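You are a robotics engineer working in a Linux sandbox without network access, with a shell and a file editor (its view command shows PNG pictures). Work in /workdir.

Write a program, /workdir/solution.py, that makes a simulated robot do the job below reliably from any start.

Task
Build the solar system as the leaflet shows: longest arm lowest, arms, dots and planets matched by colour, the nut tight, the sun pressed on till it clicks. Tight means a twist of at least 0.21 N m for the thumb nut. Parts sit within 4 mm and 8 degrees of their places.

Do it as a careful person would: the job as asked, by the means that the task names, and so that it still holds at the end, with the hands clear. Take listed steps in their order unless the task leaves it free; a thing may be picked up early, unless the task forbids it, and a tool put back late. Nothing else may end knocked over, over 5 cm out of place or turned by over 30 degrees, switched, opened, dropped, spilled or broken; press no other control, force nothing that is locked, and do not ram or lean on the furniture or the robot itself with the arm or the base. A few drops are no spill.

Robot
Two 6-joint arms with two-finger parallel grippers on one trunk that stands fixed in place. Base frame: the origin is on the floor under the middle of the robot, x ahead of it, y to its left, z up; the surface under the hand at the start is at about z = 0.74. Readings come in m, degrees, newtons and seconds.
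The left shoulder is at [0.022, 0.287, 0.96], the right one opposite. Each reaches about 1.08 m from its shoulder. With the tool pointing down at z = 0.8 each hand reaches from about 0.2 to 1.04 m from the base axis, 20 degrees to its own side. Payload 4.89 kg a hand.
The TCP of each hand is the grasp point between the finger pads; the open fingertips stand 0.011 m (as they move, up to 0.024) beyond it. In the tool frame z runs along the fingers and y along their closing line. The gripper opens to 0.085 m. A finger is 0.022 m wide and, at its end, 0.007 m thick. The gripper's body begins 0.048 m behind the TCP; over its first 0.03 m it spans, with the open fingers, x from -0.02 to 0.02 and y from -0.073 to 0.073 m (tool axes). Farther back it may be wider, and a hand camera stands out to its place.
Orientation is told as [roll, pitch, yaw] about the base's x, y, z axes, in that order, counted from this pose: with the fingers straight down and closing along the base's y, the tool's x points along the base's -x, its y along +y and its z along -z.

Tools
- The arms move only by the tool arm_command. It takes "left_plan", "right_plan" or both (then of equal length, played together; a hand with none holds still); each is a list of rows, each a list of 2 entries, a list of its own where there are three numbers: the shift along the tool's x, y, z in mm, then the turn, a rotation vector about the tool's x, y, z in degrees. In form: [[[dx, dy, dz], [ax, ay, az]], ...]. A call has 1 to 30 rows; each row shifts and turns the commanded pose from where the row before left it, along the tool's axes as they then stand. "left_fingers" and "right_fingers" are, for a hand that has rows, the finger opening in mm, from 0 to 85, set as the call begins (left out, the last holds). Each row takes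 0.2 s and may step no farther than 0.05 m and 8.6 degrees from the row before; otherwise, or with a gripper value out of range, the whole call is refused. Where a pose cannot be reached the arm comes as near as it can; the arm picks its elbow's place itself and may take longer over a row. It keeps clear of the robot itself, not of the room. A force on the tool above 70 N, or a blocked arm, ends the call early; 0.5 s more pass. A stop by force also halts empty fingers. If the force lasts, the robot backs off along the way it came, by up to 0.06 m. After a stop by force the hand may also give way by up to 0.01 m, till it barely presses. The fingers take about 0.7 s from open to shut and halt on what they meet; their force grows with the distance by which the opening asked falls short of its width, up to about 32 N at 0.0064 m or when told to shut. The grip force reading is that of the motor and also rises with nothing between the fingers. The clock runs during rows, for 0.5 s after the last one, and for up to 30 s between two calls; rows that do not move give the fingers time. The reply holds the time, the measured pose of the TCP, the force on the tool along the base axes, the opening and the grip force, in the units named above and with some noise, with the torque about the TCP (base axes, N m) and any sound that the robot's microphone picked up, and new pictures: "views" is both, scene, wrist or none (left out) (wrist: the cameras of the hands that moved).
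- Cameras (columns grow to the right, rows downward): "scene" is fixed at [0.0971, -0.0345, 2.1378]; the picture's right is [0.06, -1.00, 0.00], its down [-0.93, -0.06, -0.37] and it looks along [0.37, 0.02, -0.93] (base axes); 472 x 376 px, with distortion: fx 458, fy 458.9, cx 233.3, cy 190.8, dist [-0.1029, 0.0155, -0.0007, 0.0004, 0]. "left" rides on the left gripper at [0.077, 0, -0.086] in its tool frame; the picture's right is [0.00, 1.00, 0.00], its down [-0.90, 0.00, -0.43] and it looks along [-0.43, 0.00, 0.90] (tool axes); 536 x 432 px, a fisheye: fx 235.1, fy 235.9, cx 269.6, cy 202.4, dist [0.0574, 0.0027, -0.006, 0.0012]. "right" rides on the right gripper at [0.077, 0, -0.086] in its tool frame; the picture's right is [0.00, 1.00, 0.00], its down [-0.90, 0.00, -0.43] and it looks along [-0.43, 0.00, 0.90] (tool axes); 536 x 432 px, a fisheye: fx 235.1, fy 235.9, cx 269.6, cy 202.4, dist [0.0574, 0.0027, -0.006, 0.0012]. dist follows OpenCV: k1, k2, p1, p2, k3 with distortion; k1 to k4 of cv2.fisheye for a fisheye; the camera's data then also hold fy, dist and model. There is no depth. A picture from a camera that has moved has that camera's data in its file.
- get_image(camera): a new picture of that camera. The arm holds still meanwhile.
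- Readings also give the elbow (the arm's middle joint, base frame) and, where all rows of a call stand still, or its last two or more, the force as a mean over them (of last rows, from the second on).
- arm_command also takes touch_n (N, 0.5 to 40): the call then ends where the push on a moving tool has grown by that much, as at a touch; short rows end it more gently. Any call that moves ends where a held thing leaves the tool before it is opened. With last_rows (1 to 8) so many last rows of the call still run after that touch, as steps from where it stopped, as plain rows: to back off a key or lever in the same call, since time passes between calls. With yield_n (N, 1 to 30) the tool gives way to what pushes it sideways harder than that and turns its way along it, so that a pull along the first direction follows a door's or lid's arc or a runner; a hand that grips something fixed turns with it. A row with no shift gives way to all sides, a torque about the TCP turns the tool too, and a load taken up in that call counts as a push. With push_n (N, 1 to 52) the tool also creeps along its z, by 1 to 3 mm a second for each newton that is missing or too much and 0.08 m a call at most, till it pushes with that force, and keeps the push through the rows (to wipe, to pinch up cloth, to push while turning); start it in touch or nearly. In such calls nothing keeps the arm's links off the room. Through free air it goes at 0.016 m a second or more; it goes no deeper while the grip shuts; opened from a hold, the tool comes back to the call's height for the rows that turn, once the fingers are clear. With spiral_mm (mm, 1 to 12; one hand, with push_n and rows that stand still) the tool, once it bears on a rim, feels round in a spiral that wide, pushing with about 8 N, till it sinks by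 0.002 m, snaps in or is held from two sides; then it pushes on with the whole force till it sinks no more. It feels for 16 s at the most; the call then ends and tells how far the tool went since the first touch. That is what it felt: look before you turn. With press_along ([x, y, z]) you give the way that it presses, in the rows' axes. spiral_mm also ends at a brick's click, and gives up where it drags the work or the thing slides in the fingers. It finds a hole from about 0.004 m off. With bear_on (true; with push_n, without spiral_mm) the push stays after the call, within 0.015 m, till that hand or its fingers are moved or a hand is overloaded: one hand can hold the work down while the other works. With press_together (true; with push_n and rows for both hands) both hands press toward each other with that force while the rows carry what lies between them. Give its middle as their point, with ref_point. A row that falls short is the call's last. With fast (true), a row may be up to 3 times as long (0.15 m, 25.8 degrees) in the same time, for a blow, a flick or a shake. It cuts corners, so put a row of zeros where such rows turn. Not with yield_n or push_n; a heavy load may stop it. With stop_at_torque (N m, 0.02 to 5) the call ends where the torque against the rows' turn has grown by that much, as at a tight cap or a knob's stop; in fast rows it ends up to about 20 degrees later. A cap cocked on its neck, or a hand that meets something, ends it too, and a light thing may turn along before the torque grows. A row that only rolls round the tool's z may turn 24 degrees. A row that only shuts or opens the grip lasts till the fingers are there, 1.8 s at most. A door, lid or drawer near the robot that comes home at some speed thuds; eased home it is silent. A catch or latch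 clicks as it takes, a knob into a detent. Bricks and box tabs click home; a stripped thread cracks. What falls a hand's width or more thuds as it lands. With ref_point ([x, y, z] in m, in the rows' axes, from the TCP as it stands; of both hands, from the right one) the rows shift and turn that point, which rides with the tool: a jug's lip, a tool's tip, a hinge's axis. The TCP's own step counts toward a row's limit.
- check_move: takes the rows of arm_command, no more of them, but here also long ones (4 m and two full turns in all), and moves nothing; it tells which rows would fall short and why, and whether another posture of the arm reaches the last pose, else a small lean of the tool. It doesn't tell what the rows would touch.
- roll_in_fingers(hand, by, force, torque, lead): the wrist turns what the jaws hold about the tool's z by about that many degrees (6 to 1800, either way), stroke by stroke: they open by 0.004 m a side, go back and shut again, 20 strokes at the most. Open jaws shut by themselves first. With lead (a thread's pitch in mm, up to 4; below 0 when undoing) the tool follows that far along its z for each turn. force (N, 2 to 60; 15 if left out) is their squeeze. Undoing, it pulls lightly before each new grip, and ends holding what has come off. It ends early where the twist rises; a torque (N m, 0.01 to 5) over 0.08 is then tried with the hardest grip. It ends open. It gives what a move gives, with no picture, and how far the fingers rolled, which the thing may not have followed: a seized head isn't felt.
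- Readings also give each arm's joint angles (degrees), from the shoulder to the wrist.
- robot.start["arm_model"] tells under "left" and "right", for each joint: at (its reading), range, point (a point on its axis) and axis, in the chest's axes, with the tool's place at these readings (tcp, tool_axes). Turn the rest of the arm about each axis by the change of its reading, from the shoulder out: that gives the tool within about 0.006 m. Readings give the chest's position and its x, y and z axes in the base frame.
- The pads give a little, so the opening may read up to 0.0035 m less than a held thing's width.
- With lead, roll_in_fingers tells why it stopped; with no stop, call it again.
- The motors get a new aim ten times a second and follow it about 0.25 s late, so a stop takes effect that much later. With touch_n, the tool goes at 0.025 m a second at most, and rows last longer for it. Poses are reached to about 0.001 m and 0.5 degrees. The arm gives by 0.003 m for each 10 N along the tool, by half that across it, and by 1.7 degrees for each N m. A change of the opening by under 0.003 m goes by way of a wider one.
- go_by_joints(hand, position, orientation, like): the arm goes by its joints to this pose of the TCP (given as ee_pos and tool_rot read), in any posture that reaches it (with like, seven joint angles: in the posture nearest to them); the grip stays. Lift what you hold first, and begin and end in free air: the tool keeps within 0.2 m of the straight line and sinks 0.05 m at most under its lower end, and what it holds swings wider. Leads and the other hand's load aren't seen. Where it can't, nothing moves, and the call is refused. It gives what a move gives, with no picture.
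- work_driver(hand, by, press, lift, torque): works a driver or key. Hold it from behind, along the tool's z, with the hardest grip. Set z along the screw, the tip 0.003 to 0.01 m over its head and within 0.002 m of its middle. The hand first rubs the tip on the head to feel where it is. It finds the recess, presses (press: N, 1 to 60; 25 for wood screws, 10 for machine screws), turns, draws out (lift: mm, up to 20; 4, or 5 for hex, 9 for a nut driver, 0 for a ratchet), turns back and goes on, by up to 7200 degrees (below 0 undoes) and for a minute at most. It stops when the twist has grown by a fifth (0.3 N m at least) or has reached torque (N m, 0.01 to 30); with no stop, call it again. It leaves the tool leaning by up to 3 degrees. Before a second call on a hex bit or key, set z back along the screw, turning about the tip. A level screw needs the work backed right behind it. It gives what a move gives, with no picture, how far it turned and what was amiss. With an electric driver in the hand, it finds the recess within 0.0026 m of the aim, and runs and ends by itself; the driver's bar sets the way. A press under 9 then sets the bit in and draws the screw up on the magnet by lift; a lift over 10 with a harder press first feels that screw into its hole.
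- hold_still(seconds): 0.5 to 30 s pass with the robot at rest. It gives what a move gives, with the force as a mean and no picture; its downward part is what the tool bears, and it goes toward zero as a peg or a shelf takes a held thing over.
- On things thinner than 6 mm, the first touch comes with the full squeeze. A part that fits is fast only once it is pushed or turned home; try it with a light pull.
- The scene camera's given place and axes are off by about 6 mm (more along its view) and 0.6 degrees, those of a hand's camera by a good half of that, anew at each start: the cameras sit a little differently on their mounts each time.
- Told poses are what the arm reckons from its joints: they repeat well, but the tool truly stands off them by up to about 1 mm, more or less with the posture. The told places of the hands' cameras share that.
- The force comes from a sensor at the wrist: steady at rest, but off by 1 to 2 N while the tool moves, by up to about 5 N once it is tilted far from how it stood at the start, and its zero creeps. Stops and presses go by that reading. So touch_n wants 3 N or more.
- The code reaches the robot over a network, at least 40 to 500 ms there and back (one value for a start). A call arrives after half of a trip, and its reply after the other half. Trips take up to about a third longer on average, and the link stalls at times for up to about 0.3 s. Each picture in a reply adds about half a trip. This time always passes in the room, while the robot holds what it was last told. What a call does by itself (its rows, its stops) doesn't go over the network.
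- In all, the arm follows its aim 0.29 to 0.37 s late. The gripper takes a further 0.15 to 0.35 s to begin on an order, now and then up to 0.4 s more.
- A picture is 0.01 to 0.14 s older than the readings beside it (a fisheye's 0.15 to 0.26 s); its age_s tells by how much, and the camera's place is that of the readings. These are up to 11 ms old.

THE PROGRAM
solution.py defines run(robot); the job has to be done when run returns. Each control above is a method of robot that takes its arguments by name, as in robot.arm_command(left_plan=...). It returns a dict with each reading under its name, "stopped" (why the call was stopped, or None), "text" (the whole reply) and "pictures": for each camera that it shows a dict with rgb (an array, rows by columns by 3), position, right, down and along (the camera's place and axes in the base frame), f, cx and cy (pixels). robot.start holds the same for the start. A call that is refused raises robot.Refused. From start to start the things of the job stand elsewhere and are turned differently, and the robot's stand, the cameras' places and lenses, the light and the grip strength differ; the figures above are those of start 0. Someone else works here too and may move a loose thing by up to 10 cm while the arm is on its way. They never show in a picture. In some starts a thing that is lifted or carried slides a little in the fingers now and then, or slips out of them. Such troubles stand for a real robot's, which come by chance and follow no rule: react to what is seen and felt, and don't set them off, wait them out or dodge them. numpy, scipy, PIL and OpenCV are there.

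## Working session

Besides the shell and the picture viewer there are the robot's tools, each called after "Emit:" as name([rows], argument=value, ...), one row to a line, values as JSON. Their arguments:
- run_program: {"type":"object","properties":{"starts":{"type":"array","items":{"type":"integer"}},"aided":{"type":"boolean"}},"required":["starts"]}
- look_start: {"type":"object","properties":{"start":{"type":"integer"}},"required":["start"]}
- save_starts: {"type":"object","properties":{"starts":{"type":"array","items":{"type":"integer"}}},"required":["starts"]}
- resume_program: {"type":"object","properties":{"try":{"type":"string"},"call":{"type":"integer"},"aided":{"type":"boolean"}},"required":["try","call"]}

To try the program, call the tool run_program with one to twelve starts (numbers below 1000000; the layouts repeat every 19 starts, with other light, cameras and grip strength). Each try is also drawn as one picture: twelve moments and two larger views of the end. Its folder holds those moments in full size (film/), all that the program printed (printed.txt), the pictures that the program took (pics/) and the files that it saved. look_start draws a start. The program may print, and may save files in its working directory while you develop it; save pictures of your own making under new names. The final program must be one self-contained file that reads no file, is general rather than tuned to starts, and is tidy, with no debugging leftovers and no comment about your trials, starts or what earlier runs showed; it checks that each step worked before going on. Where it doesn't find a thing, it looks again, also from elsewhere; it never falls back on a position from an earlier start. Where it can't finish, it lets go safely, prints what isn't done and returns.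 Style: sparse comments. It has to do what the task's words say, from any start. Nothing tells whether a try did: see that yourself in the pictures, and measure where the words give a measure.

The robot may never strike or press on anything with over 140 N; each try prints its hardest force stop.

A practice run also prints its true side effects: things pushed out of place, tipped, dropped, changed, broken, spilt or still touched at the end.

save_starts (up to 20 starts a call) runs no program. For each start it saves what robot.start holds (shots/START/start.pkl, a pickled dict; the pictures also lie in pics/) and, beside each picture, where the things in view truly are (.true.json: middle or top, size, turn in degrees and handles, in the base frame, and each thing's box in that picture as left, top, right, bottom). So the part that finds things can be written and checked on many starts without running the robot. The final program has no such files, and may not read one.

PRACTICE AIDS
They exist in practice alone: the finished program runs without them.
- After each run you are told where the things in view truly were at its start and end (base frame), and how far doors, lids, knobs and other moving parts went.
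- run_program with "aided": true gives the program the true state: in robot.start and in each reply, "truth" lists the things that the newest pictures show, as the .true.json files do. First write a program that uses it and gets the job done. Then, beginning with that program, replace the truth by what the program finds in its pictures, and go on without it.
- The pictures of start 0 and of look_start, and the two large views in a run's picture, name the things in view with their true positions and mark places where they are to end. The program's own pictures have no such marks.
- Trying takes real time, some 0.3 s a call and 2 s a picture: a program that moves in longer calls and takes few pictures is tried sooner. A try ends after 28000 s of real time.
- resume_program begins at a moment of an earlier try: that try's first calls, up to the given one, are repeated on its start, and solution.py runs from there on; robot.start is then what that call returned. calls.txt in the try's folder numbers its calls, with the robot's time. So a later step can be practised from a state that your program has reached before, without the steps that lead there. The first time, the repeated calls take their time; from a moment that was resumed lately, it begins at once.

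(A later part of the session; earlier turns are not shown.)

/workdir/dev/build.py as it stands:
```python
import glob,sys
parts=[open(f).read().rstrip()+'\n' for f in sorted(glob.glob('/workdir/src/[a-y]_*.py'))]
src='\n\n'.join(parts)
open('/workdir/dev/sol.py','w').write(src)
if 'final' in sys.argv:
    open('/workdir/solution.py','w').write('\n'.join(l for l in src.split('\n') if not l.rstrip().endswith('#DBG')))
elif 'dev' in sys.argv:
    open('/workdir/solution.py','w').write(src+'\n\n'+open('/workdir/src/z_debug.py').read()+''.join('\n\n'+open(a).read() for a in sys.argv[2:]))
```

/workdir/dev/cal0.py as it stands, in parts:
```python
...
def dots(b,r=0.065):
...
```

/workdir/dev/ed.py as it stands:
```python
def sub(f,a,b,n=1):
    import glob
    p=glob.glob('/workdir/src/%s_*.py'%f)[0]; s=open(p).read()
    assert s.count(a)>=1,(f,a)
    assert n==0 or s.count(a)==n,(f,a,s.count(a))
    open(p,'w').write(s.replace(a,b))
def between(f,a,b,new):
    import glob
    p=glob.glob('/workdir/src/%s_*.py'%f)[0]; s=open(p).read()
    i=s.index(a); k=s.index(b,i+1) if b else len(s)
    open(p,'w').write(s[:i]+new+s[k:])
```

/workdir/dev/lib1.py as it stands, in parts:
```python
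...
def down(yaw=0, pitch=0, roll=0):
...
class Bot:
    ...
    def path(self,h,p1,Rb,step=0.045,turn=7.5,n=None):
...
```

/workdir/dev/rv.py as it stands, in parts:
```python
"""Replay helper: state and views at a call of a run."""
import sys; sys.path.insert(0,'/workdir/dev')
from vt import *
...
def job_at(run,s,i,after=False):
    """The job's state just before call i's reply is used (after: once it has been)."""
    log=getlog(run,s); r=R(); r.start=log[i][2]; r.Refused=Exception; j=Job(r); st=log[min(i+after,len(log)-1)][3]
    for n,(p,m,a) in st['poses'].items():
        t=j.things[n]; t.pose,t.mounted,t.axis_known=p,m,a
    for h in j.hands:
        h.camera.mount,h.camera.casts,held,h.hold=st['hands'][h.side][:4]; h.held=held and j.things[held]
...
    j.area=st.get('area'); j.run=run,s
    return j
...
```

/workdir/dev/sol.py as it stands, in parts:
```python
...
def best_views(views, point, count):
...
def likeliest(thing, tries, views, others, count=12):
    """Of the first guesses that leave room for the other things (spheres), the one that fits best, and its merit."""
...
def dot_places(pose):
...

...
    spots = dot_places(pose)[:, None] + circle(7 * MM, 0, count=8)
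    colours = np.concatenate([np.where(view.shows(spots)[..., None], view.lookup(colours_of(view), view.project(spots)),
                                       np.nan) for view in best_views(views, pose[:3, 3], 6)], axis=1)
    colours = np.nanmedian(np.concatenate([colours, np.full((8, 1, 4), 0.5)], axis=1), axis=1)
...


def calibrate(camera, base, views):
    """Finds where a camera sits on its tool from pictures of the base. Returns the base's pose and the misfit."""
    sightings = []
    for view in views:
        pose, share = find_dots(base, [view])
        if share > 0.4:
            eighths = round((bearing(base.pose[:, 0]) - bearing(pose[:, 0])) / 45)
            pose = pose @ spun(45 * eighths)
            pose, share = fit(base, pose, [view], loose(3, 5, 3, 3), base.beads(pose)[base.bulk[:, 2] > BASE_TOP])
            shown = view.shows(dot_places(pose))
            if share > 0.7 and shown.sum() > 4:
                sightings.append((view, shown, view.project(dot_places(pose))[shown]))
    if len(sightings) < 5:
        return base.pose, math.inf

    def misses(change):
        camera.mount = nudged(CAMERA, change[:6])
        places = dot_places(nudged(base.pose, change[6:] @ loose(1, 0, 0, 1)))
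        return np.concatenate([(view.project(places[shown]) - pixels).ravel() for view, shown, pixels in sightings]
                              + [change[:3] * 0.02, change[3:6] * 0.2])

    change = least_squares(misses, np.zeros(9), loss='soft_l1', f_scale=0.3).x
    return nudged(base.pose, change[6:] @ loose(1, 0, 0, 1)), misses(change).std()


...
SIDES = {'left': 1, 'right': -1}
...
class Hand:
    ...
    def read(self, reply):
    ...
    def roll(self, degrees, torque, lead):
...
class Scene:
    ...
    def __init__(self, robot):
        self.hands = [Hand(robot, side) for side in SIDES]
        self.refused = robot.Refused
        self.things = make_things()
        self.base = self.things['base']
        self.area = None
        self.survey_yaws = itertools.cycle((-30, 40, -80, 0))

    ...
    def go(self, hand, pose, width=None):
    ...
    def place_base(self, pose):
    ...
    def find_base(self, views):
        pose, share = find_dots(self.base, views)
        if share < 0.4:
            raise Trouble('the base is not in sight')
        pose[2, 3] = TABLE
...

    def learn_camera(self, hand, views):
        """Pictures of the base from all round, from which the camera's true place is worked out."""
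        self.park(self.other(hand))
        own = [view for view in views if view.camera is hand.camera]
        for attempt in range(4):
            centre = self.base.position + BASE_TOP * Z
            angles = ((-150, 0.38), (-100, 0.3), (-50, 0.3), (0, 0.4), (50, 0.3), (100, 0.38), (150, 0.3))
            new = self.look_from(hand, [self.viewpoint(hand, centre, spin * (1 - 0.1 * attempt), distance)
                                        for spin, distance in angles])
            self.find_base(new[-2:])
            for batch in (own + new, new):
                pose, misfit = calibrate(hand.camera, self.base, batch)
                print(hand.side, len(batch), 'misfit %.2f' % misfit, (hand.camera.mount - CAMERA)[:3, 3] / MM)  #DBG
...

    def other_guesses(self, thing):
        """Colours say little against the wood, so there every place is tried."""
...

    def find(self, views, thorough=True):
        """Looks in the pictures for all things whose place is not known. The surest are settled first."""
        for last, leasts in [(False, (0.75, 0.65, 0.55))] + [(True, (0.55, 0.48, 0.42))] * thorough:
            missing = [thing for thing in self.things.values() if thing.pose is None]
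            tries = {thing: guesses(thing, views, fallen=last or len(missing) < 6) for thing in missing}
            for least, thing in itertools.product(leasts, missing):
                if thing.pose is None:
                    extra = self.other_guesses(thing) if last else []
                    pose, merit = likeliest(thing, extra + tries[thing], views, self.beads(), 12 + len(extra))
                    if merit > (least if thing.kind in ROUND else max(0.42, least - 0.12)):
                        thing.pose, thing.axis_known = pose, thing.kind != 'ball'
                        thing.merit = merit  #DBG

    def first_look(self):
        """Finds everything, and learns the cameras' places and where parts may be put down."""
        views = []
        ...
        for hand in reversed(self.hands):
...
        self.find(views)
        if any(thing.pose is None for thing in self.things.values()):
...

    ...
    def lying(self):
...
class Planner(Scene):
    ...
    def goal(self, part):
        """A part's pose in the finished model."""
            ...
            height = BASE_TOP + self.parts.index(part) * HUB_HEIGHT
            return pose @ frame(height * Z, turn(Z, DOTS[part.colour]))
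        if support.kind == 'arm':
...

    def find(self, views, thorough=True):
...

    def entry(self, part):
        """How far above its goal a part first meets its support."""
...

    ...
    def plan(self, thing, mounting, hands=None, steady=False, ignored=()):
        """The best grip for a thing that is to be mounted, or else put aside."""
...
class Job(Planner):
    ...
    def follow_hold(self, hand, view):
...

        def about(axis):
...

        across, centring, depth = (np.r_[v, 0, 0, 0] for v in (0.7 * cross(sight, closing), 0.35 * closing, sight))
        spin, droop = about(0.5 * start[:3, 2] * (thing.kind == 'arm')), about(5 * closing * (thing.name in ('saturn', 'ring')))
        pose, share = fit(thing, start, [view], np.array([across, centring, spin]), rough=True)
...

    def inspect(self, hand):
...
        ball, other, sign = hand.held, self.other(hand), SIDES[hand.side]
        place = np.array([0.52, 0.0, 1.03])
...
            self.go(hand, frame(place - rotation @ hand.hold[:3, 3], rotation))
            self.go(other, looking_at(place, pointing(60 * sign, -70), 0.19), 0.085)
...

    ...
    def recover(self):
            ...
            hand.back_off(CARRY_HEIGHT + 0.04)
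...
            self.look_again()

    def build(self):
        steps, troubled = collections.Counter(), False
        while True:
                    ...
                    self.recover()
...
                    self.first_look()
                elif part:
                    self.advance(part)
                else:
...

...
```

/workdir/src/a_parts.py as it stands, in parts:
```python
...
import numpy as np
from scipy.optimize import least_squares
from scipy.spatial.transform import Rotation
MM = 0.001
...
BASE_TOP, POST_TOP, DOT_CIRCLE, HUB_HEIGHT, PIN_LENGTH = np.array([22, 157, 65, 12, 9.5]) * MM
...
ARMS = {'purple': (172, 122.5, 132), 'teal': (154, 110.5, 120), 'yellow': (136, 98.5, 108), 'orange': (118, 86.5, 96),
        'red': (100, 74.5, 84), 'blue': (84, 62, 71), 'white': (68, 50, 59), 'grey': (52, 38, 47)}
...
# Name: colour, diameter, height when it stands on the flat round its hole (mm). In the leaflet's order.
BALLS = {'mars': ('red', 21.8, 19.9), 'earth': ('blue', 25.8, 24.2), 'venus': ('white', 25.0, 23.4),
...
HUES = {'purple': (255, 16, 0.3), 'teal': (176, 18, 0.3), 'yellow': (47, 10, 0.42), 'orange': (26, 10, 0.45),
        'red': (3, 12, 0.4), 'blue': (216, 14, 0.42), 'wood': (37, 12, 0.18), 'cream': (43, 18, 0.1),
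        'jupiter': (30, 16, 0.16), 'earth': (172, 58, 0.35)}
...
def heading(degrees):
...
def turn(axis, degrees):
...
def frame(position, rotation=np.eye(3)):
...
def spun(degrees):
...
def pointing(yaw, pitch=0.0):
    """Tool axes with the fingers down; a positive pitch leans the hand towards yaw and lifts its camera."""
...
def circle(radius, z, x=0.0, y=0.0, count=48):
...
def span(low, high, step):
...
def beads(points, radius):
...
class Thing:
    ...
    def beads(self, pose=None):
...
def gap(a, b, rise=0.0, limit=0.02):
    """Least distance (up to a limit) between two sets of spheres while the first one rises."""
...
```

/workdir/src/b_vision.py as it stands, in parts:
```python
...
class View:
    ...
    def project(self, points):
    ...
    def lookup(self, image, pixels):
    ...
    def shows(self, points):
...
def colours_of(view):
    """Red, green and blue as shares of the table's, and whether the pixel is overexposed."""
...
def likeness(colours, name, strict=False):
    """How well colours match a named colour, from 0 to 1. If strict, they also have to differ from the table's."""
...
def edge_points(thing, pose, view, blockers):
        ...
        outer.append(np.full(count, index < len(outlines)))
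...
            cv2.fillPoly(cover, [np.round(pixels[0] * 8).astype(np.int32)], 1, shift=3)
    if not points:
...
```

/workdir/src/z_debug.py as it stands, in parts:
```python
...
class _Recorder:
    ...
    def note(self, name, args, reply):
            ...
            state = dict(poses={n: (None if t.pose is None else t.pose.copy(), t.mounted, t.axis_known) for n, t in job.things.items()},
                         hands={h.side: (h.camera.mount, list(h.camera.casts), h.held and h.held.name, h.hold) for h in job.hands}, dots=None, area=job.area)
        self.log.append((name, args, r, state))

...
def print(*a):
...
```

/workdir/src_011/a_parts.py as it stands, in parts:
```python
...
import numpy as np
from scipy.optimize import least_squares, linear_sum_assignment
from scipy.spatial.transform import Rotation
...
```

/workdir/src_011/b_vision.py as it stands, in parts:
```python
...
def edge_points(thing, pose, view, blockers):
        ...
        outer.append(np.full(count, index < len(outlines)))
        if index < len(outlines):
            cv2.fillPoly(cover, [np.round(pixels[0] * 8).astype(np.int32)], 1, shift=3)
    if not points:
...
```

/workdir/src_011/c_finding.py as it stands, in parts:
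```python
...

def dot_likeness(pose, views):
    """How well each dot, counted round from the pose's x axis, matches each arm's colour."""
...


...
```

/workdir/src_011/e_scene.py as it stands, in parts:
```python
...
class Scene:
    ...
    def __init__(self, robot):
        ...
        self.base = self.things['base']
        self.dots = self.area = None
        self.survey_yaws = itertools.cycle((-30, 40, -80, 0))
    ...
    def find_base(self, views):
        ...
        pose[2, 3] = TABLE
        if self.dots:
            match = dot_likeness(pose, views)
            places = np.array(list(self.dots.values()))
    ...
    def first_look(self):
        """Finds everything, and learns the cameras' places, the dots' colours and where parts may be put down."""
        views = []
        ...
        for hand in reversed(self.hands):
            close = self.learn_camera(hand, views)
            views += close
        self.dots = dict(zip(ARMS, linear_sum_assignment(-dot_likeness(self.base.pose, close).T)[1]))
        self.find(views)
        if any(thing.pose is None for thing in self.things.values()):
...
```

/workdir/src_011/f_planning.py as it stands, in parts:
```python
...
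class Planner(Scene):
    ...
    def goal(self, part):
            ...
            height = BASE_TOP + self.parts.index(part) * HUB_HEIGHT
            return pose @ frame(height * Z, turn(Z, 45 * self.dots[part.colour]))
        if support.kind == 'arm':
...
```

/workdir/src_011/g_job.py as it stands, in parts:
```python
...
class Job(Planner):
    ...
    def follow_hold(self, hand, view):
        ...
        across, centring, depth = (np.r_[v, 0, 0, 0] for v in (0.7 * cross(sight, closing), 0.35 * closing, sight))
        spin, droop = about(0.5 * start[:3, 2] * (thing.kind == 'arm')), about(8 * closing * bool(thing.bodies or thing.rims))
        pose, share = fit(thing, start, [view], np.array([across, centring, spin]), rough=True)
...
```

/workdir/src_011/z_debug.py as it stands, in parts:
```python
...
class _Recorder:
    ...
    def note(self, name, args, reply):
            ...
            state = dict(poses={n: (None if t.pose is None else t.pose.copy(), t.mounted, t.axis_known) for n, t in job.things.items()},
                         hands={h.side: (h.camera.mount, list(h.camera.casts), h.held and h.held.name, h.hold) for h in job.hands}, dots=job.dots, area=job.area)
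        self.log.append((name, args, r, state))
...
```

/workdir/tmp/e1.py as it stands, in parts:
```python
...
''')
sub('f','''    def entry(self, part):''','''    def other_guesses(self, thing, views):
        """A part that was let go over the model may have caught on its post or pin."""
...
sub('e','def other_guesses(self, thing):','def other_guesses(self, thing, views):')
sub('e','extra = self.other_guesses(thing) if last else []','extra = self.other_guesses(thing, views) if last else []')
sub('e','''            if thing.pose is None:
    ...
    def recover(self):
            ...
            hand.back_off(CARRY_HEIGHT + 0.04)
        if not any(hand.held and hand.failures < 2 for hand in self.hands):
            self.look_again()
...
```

View /workdir/tmp/a.png

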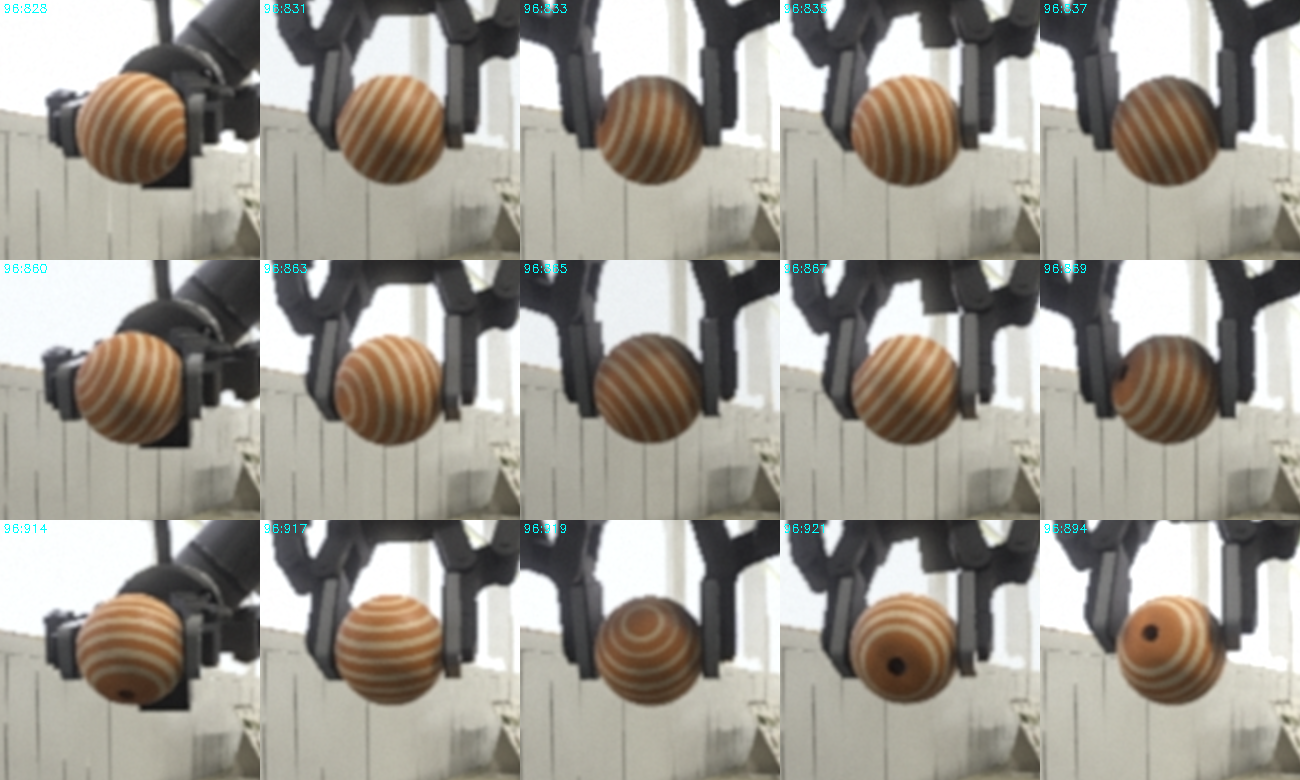

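```bash
cd /workdir
grep -n "dots\b" src/*.py | grep -v find_dots | cut -c1-170; cat > tmp/e4.py <<'E'
import sys; sys.path.insert(0,'dev')
from ed import *
# dots
between('c','def dot_likeness','def calibrate','''def turned_to_colours(pose, views):
    """The pose of the base, turned by eighths until each dot has its colour."""
    spots = dot_places(pose)[:, None] + circle(7 * MM, 0, count=8)
    colours = np.concatenate([np.where(view.shows(spots)[..., None], view.lookup(colours_of(view), view.project(spots)),
                                       np.nan) for view in best_views(views, pose[:3, 3], 6)], axis=1)
    colours = np.nanmedian(np.concatenate([colours, np.full((8, 1, 4), 0.5)], axis=1), axis=1)
    match = sum(np.roll(likeness(colours, name), -DOTS[name] // 45) for name in ARMS if name in HUES)
    turned_to_colours.match = np.sort(match)[::-1][:2]  #DBG
    return pose @ spun(45 * match.argmax())


''')
sub('a','''# Name: colour, diameter''','''# Colour: the angle of its dot on the base (degrees).
DOTS = {colour: 135 * index % 360 for index, colour in enumerate(ARMS)}
# Name: colour, diameter''')
sub('a','import least_squares, linear_sum_assignment','import least_squares')
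between('e','''        if self.dots:
''','    def learn_camera','''        self.place_base(turned_to_colours(pose, views))

''')
sub('e','self.dots = self.area = None','self.area = None')
sub('e','''            close = self.learn_camera(hand, views)
            views += close
        self.dots = dict(zip(ARMS, linear_sum_assignment(-dot_likeness(self.base.pose, close).T)[1]))
''','''            views += self.learn_camera(hand, views)
''')
sub('e',"Finds everything, and learns the cameras' places, the dots' colours and where parts may be put down.","Finds everything, and learns the cameras' places and where parts may be put down.")
sub('f','turn(Z, 45 * self.dots[part.colour])','turn(Z, DOTS[part.colour])')
sub('z','dots=job.dots','dots=None')
# outlines behind the camera
sub('b','''        if index < len(outlines):
            cv2.fillPoly''','''        if index < len(outlines) and np.linalg.norm(pixels[0] - view.centre, axis=1).min() < 1.2 * view.focus[0]:
            cv2.fillPoly''')
# no droop for arms
sub('g',"about(8 * closing * bool(thing.bodies or thing.rims))","about(5 * closing * (thing.name in ('saturn', 'ring')))")
between('g','    def inspect(self','            self.go(hand, frame(place','''    def inspect(self, hand):
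        """Shows a held ball to the other hand's camera, from more and more sides, to find its hole."""
        ball, other, sign = hand.held, self.other(hand), SIDES[hand.side]
        place = np.array([0.52, 0.0, 1.03])
        rotations = [pointing(yaw * sign, pitch) for yaw, pitch in (
            (70, 80), (105, 25), (35, 25), (35, -25), (105, -25), (-75, -25), (-145, -25), (-145, 25), (-75, 25))]
        rotations.sort(key=lambda rotation: rotation @ hand.hold[:3, 2] @ heading(60 * sign) < 0.72)
        for rotation in rotations:
''')
sub('g','''        self.first_look()
        steps, troubled''','''        steps, troubled''')
sub('g','''                elif part:
''','''                elif self.area is None:
                    self.first_look()
                elif part:
''')
sub('g',"if not any(hand.held and hand.failures < 2 for hand in self.hands):","if self.area and not any(hand.held and hand.failures < 2 for hand in self.hands):")
between('f','    def other_guesses','    def entry','''    def find(self, views, thorough=True):
        """A part that got loose over the model may have caught on its post or pin, so it is looked for there first."""
        for part in self.parts:
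            support = self.support(part)
            if part.pose is None and part.tumbled and (support.mounted or support is self.base):
                leans = {'arm': (0, 20), 'ring': (0, 20, -20)}.get(part.kind, (0,))
                tries = [(self.goal(part) @ frame(height * Z, turn(Y, lean)), 0.3)
                         for height in span(0, self.entry(part), 0.008) for lean in leans]
                pose, merit = likeliest(part, tries, views, self.beads(support), len(tries))
                print('on model?', part.name, round(merit, 2), pose is not None and (pose - self.goal(part))[:3, 3] / MM)  #DBG
                if merit > 0.55:
                    part.pose = pose
        super().find(views, thorough)

''')
sub('e','def other_guesses(self, thing, views):','def other_guesses(self, thing):')
sub('e','self.other_guesses(thing, views)','self.other_guesses(thing)')
E
python3 tmp/e4.py; python3 dev/build.py
python3 - <<'E'
import re
p='/workdir/dev/rv.py'; s=open(p).read()
s=s.replace("    j.dots=st['dots']; j.area","    if st['dots']: j.base.pose=j.base.pose@spun(45*st['dots']['purple'])\n    j.area")
open(p,'w').write(s)
E
cat > tmp/map.py <<'E'
import sys,glob; sys.path.insert(0,'/workdir/dev')
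from rv import *
j=job_at(12,103,741)
for h in j.hands: h.held=None; h.pose=h.home
for t in j.lying(): t.pose=None
j.things['leaflet'].pose=None
for name in sys.argv[1:]:
    b=j.things[name]; k=j.parts.index(b)
    for p in j.parts[k:]: p.pose=None; p.mounted=False
    print(name); t0=time.time()
    for r in (40,60,78,84+b.radius*1000+2,120,140,160):
        row=''
        for a in range(0,360,10):
            b.pose=j.base.pose@frame(heading(a)*r*MM+(b.foot+BASE_TOP*(r<84))*Z)
            if gap(b.beads(),j.beads(b,j.base))<0: row+=' '; continue
            g=j.plan(b,False); row+='#' if g is None else '.' if g.way_out is Z else 's'
        print('%4d'%r,row)
    print(time.time()-t0); b.pose=None
E
timeout 560 python3 tmp/map.py jupiter > tmp/o1 & timeout 560 python3 tmp/map.py venus; wait; cat tmp/o1
```

```text
src/a_parts.py:218:    dots = [circle(10.3, 22, *heading(45 * k)[:2] * DOT_CIRCLE / MM) for k in range(8)]
src/a_parts.py:222:        Thing('base', 'base', 'any', [], dots, [beads(np.vstack(disc), 11)] + post),
src/c_finding.py:154:    """The pose of the base, up to eighths of a turn, from its circle of dots, and how well it fits."""
src/e_scene.py:16:        self.dots = self.area = None
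src/e_scene.py:78:        if self.dots:
src/e_scene.py:80:            places = np.array(list(self.dots.values()))
src/e_scene.py:128:        """Finds everything, and learns the cameras' places, the dots' colours and where parts may be put down."""
src/e_scene.py:140:        self.dots = dict(zip(ARMS, linear_sum_assignment(-dot_likeness(self.base.pose, close).T)[1]))
src/f_planning.py:124:            return pose @ frame(height * Z, turn(Z, 45 * self.dots[part.colour]))
src/z_debug.py:18:                         hands={h.side: (h.camera.mount, list(h.camera.casts), h.held and h.held.name, h.hold) for h in job.hands}, dots=job.dots, area=
venus
  40    #########    ########### ######  
  60   ##########    ###ssssss## ###sss# 
  78   #######s.##  ##ssss.....# ##ssss. 
  98  ###s###########sssss....s###sssss##
 120  ##.sss....###ss...........ss......s
 140  #...ss......ss............s........
 160  ............ss.....................
421.2321105003357
jupiter
  40         ##        ######       ##   
  60   #    ####      ###sssss     ###s  
  78   ##  ######    #sssssssss   #sssss 
 108   ###########  sssss.....ss#sssssss 
 120   ##sss##.###  ss.s......ssssss...s 
 140   sssss...###  s..........sss...... 
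 160  #..........#  ...........sss......s
286.61163568496704
```

```bash
cd /workdir && wc -l src/*.py && cat src/a_parts.py
```

```text
  270 src/a_parts.py
  256 src/b_vision.py
  206 src/c_finding.py
  286 src/d_robot.py
  201 src/e_scene.py
  283 src/f_planning.py
  357 src/g_job.py
   57 src/z_debug.py
 1916 total
"""Builds the solar system model: arms, thumb nut, planets, Saturn's ring and the sun.

The parts are found by fitting their outlines to the pictures of the hand cameras. Grips and paths are
chosen against a model of the grippers and of everything seen. Poses are 4 x 4 matrices, in metres.
"""
import collections
import contextlib
import functools
import itertools
import math

import cv2
import numpy as np
from scipy.optimize import least_squares
from scipy.spatial.transform import Rotation

MM = 0.001
TABLE = 0.74
X, Y, Z = np.eye(3)
NOTHING = np.zeros((0, 4))

BASE_TOP, POST_TOP, DOT_CIRCLE, HUB_HEIGHT, PIN_LENGTH = np.array([22, 157, 65, 12, 9.5]) * MM

# Colour: distance from hub to pin, heights of the pin's collar and of its tip (mm). Longest first.
ARMS = {'purple': (172, 122.5, 132), 'teal': (154, 110.5, 120), 'yellow': (136, 98.5, 108), 'orange': (118, 86.5, 96),
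        'red': (100, 74.5, 84), 'blue': (84, 62, 71), 'white': (68, 50, 59), 'grey': (52, 38, 47)}
# Colour: the angle of its dot on the base (degrees).
DOTS = {colour: 135 * index % 360 for index, colour in enumerate(ARMS)}
# Name: colour, diameter, height when it stands on the flat round its hole (mm). In the leaflet's order.
BALLS = {'mars': ('red', 21.8, 19.9), 'earth': ('blue', 25.8, 24.2), 'venus': ('white', 25.0, 23.4),
         'mercury': ('grey', 18.8, 16.9), 'neptune': ('purple', 31.0, 29.9), 'uranus': ('teal', 32.0, 30.7),
         'saturn': ('yellow', 38.7, 36.1), 'jupiter': ('orange', 44.0, 41.8), 'sun': ('yellow', 54.0, 51.0)}
# Colour: hue, its tolerance (degrees), least saturation.
HUES = {'purple': (255, 16, 0.3), 'teal': (176, 18, 0.3), 'yellow': (47, 10, 0.42), 'orange': (26, 10, 0.45),
        'red': (3, 12, 0.4), 'blue': (216, 14, 0.42), 'wood': (37, 12, 0.18), 'cream': (43, 18, 0.1),
        'jupiter': (30, 16, 0.16), 'earth': (172, 58, 0.35)}
ROUND = ('ball', 'nut', 'ring')


class Trouble(Exception):
    """A step did not work and may be tried again."""


# ---------------------------------------------------------------- geometry

def unit(v):
    return v / (np.linalg.norm(v, axis=-1, keepdims=True) + 1e-12)


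def heading(degrees):
    return np.array([math.cos(math.radians(degrees)), math.sin(math.radians(degrees)), 0.0])


def bearing(v):
    return math.degrees(math.atan2(v[1], v[0]))


def angle(a, b):
    return math.degrees(math.acos(max(-1.0, min(1.0, unit(a) @ unit(b)))))


def cross(a, b):
    return np.array([a[1] * b[2] - a[2] * b[1], a[2] * b[0] - a[0] * b[2], a[0] * b[1] - a[1] * b[0]])


def turn(axis, degrees):
    return cv2.Rodrigues(unit(axis) * math.radians(degrees))[0]


def swing(a, b):
    """The shortest rotation that takes direction a to b."""
    axis = cross(a, b)
    return turn(axis if axis @ axis > 1e-12 else cross(a, X + 2 * Y), angle(a, b))


def rotvec(rotation):
    return Rotation.from_matrix(rotation).as_rotvec(degrees=True)


def frame(position, rotation=np.eye(3)):
    pose = np.eye(4)
    pose[:3, :3], pose[:3, 3] = rotation, position
    return pose


def spun(degrees):
    return frame((0, 0, 0), turn(Z, degrees))


def inverse(pose):
    return frame(-pose[:3, :3].T @ pose[:3, 3], pose[:3, :3].T)


def carry(pose, points):
    return points @ pose[:3, :3].T + pose[:3, 3]


def shifted(pose, shift):
    return frame(pose[:3, 3] + shift, pose[:3, :3])


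def aligned(pose, axis):
    return frame(pose[:3, 3], swing(pose[:3, 2], axis) @ pose[:3, :3])


def nudged(pose, change):
    """The pose shifted by change[:3] (mm) and turned about its origin by change[3:] (degrees)."""
    return frame(pose[:3, 3] + change[:3] * MM, turn(change[3:], np.linalg.norm(change[3:])) @ pose[:3, :3])


def apart(a, b):
    """Distance and angle between two poses."""
    cosine = (np.sum(a[:3, :3] * b[:3, :3]) - 1) / 2
    return np.linalg.norm(a[:3, 3] - b[:3, 3]), math.degrees(math.acos(max(-1.0, min(1.0, cosine))))


def pointing(yaw, pitch=0.0):
    """Tool axes with the fingers down; a positive pitch leans the hand towards yaw and lifts its camera."""
    return turn(Z, yaw) @ turn(Y, pitch + 180)


def ramp(value, low, high):
    return np.clip((value - low) / (high - low), 0, 1)


# ---------------------------------------------------------------- shapes (given in mm)

def circle(radius, z, x=0.0, y=0.0, count=48):
    a = np.arange(count) * 2 * np.pi / count
    return np.c_[x + radius * np.cos(a), y + radius * np.sin(a), np.full(count, z)]


def drum(radius, bottom, top, x=0.0):
    return np.vstack([circle(radius, bottom, x), circle(radius, top, x)])


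def grid(xs, ys, zs):
    return np.array(list(itertools.product(xs, ys, zs)), float)


def span(low, high, step):
    return np.linspace(low, high, math.ceil(abs(high - low) / step) + 1)


def beads(points, radius):
    return np.c_[points, np.full(len(points), radius)]


def carry_beads(pose, balls):
    return np.c_[carry(pose, balls[:, :3]), balls[:, 3]]


class Thing:
    """A thing on the table.

    Its bodies (convex point sets, and a sphere if it has a radius) make its outline, rims are edges on its
    upper faces, with the material on their left, and its bulk is a set of spheres that fills it. It stands
    on its foot, so far below its origin, and is gripped at its waist (height and width).
    """

    def __init__(self, name, kind, colour, bodies, rims, bulk, radius=0.0, foot=0.0, waist=(0, 0)):
        self.name, self.kind, self.colour = name, kind, colour
        self.bodies = [b * MM for b in bodies]
        self.rims = [r * MM for r in rims]
        self.bulk = np.vstack(bulk) * MM
        self.radius, self.foot = radius * MM, foot * MM
        self.waist, self.girth = waist[0] * MM * Z, waist[1] * MM
        self.pose = None
        self.seat = None
        self.axis_known = kind != 'ball'
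        self.mounted = self.tumbled = False

    @property
    def position(self):
        return self.pose[:3, 3]

    @property
    def axis(self):
        return self.pose[:3, 2]

    def beads(self, pose=None):
        return carry_beads(self.pose if pose is None else pose, self.bulk)

    def lowest(self, pose):
        """Height of its lowest point in this pose."""
        heights = [carry(pose, body)[:, 2].min() for body in self.bodies]
        if not heights and not self.radius:
            return (self.beads(pose) @ (0, 0, 1, -1)).min()
        if self.radius:
            flat = math.degrees(math.acos(self.foot / self.radius))
            lean = max(0.0, flat - angle(pose[:3, 2], Z))
            heights.append(pose[2, 3] - self.radius * math.cos(math.radians(lean)))
        return min(heights)


def make_arm(colour):
    reach, seat, tip = ARMS[colour]
    bodies = [drum(15, 0, 12), grid((13, reach + 5), (-4.5, 4.5), (0, 6)), drum(4.5, 5, seat - 1, reach),
              drum(6.2, seat - 2, seat, reach), np.vstack([drum(2.6, seat, tip - 4, reach), circle(1, tip, reach)])]
    bulk = [beads(circle(9, 6, count=12), 6), beads(grid(span(17, reach, 4), [0], [3]), 4.5),
            beads(grid([reach], [0], span(7, seat, 4)), 4.5), [[reach, 0, seat - 1, 6.2], [reach, 0, tip - 3, 3]]]
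    arm = Thing(colour + ' arm', 'arm', colour, bodies, [circle(15, 12)], bulk, waist=(6, 30))
    arm.seat = np.array([reach, 0, seat]) * MM
    return arm


def make_ball(name):
    colour, diameter, height = BALLS[name]
    radius = diameter / 2
    bodies, bulk, waist = [], [[[0, 0, 0, radius]]], (0, diameter)
    if name == 'saturn':
        bodies, waist = [drum(22.5, -4, -2)], (-3, 45)
        bulk.append(beads(circle(20.5, -3, count=24), 2))
    return Thing(name, 'ball', name if name in HUES else colour, bodies, [], bulk, radius, height - radius, waist)


def make_things():
    disc = [circle(r, 11, count=int(r * 0.7)) for r in span(10, 73, 9)]
    post = [beads(grid([0], [0], span(26, 118, 5)), 8.5), beads(grid([0], [0], span(124, 154, 3)), 4.5)]
    dots = [circle(10.3, 22, *heading(45 * k)[:2] * DOT_CIRCLE / MM) for k in range(8)]
    pegs = grid((-87, -29, 29, 87), (-29, 29), [0])
    sheet = turn(Y, 30).T
    things = [
        Thing('base', 'base', 'any', [], dots, [beads(np.vstack(disc), 11)] + post),
        Thing('leaflet', 'leaflet', 'white', [grid((0, 2), (-210, 210), (2, 299)) @ sheet], [],
              [beads(grid([8], span(-204, 204, 14), span(6, 294, 14)) @ sheet, 10)]),
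        Thing('board', 'board', 'wood', [grid((-110, 110), (-54, 54), (0, 10))], [],
              [beads(grid(span(-106, 106, 7), span(-50, 50, 7), [5]), 5.5), beads(pegs + 13 * Z, 5.5),
               beads(pegs + 22 * Z, 3)]),
        *map(make_arm, ARMS),
        Thing('ring', 'ring', 'cream', [], [circle(29, 2), circle(19.8, 2)[::-1]],
              [beads(circle(27, 0), 2), beads(circle(22, 0, count=36), 2)], foot=2, waist=(0, 58)),
        Thing('stand', 'stand', 'wood', [grid((-30, 30), (-33, 33), (0, 4)), grid((-16, -8), (-33, 33), (4, 15)),
                                         grid((8, 16), (-33, 33), (4, 15))], [],
              [beads(grid(span(-27, 27, 6), span(-30, 30, 6), [1]), 4),
               beads(grid((-12, 12), span(-30, 30, 4), [11]), 4)]),
        *map(make_ball, reversed(BALLS)),
        Thing('nut', 'nut', 'yellow', [drum(15, -1, 11), drum(13, -11, -1)], [circle(15, 11), circle(4, 11)[::-1]],
              [beads(circle(9, 5, count=12), 6), beads(circle(8, -6, count=10), 5)], foot=11, waist=(5, 30))]
    return {thing.name: thing for thing in things}


def fingertip(width):
    """How far the fingertips stand beyond the TCP at this opening."""
    return math.sqrt(0.0575 ** 2 - (width / 2 - 0.0057) ** 2) - 0.033


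@functools.lru_cache(maxsize=None)
def gripper_boxes(width_mm):
    """Gripper and camera as boxes in the tool frame: their low corners and their high corners."""
    half, tip = width_mm / 2, fingertip(width_mm * MM) / MM
    finger = [(-11, half, tip - 38, 11, half + 7, tip), (-11, half + 7, tip - 42, 11, half + 13, tip - 5),
              (-14, half - 1, tip - 60, 14, half + 22, tip - 38), (-14, half + 20, tip - 62, 14, 50 + half / 2, tip - 42),
              (-19, half / 2, -84, 19, 73, tip - 60)]
    boxes = finger + [(x0, -y1, z0, x1, -y0, z1) for x0, y0, z0, x1, y1, z1 in finger]
    boxes += [(-20, -42, -104, 20, 42, -48), (-38, -38, -170, 38, 38, -102), (-57, -21, -121, -31, 21, -83),
              (36, -8, -126, 68, 8, -103), (62, -15, -116, 97, 15, -85)]
    boxes = np.array(boxes) * MM
    return boxes[:, :3], boxes[:, 3:]


def gap(a, b, rise=0.0, limit=0.02):
    """Least distance (up to a limit) between two sets of spheres while the first one rises."""
    low, high = (a[:, :3] - a[:, 3:]).min(0) - limit, (a[:, :3] + a[:, 3:]).max(0) + limit + rise * Z
    b = b[((b[:, :3] + b[:, 3:] > low) & (b[:, :3] - b[:, 3:] < high)).all(1)]
    if not len(b):
        return limit
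    dx, dy, dz = (b[:, k] - a[:, k, None] for k in range(3))
    dz -= np.clip(dz, 0, rise)
    return min(limit, (np.sqrt(dx * dx + dy * dy + dz * dz) - a[:, 3:] - b[:, 3]).min())
```

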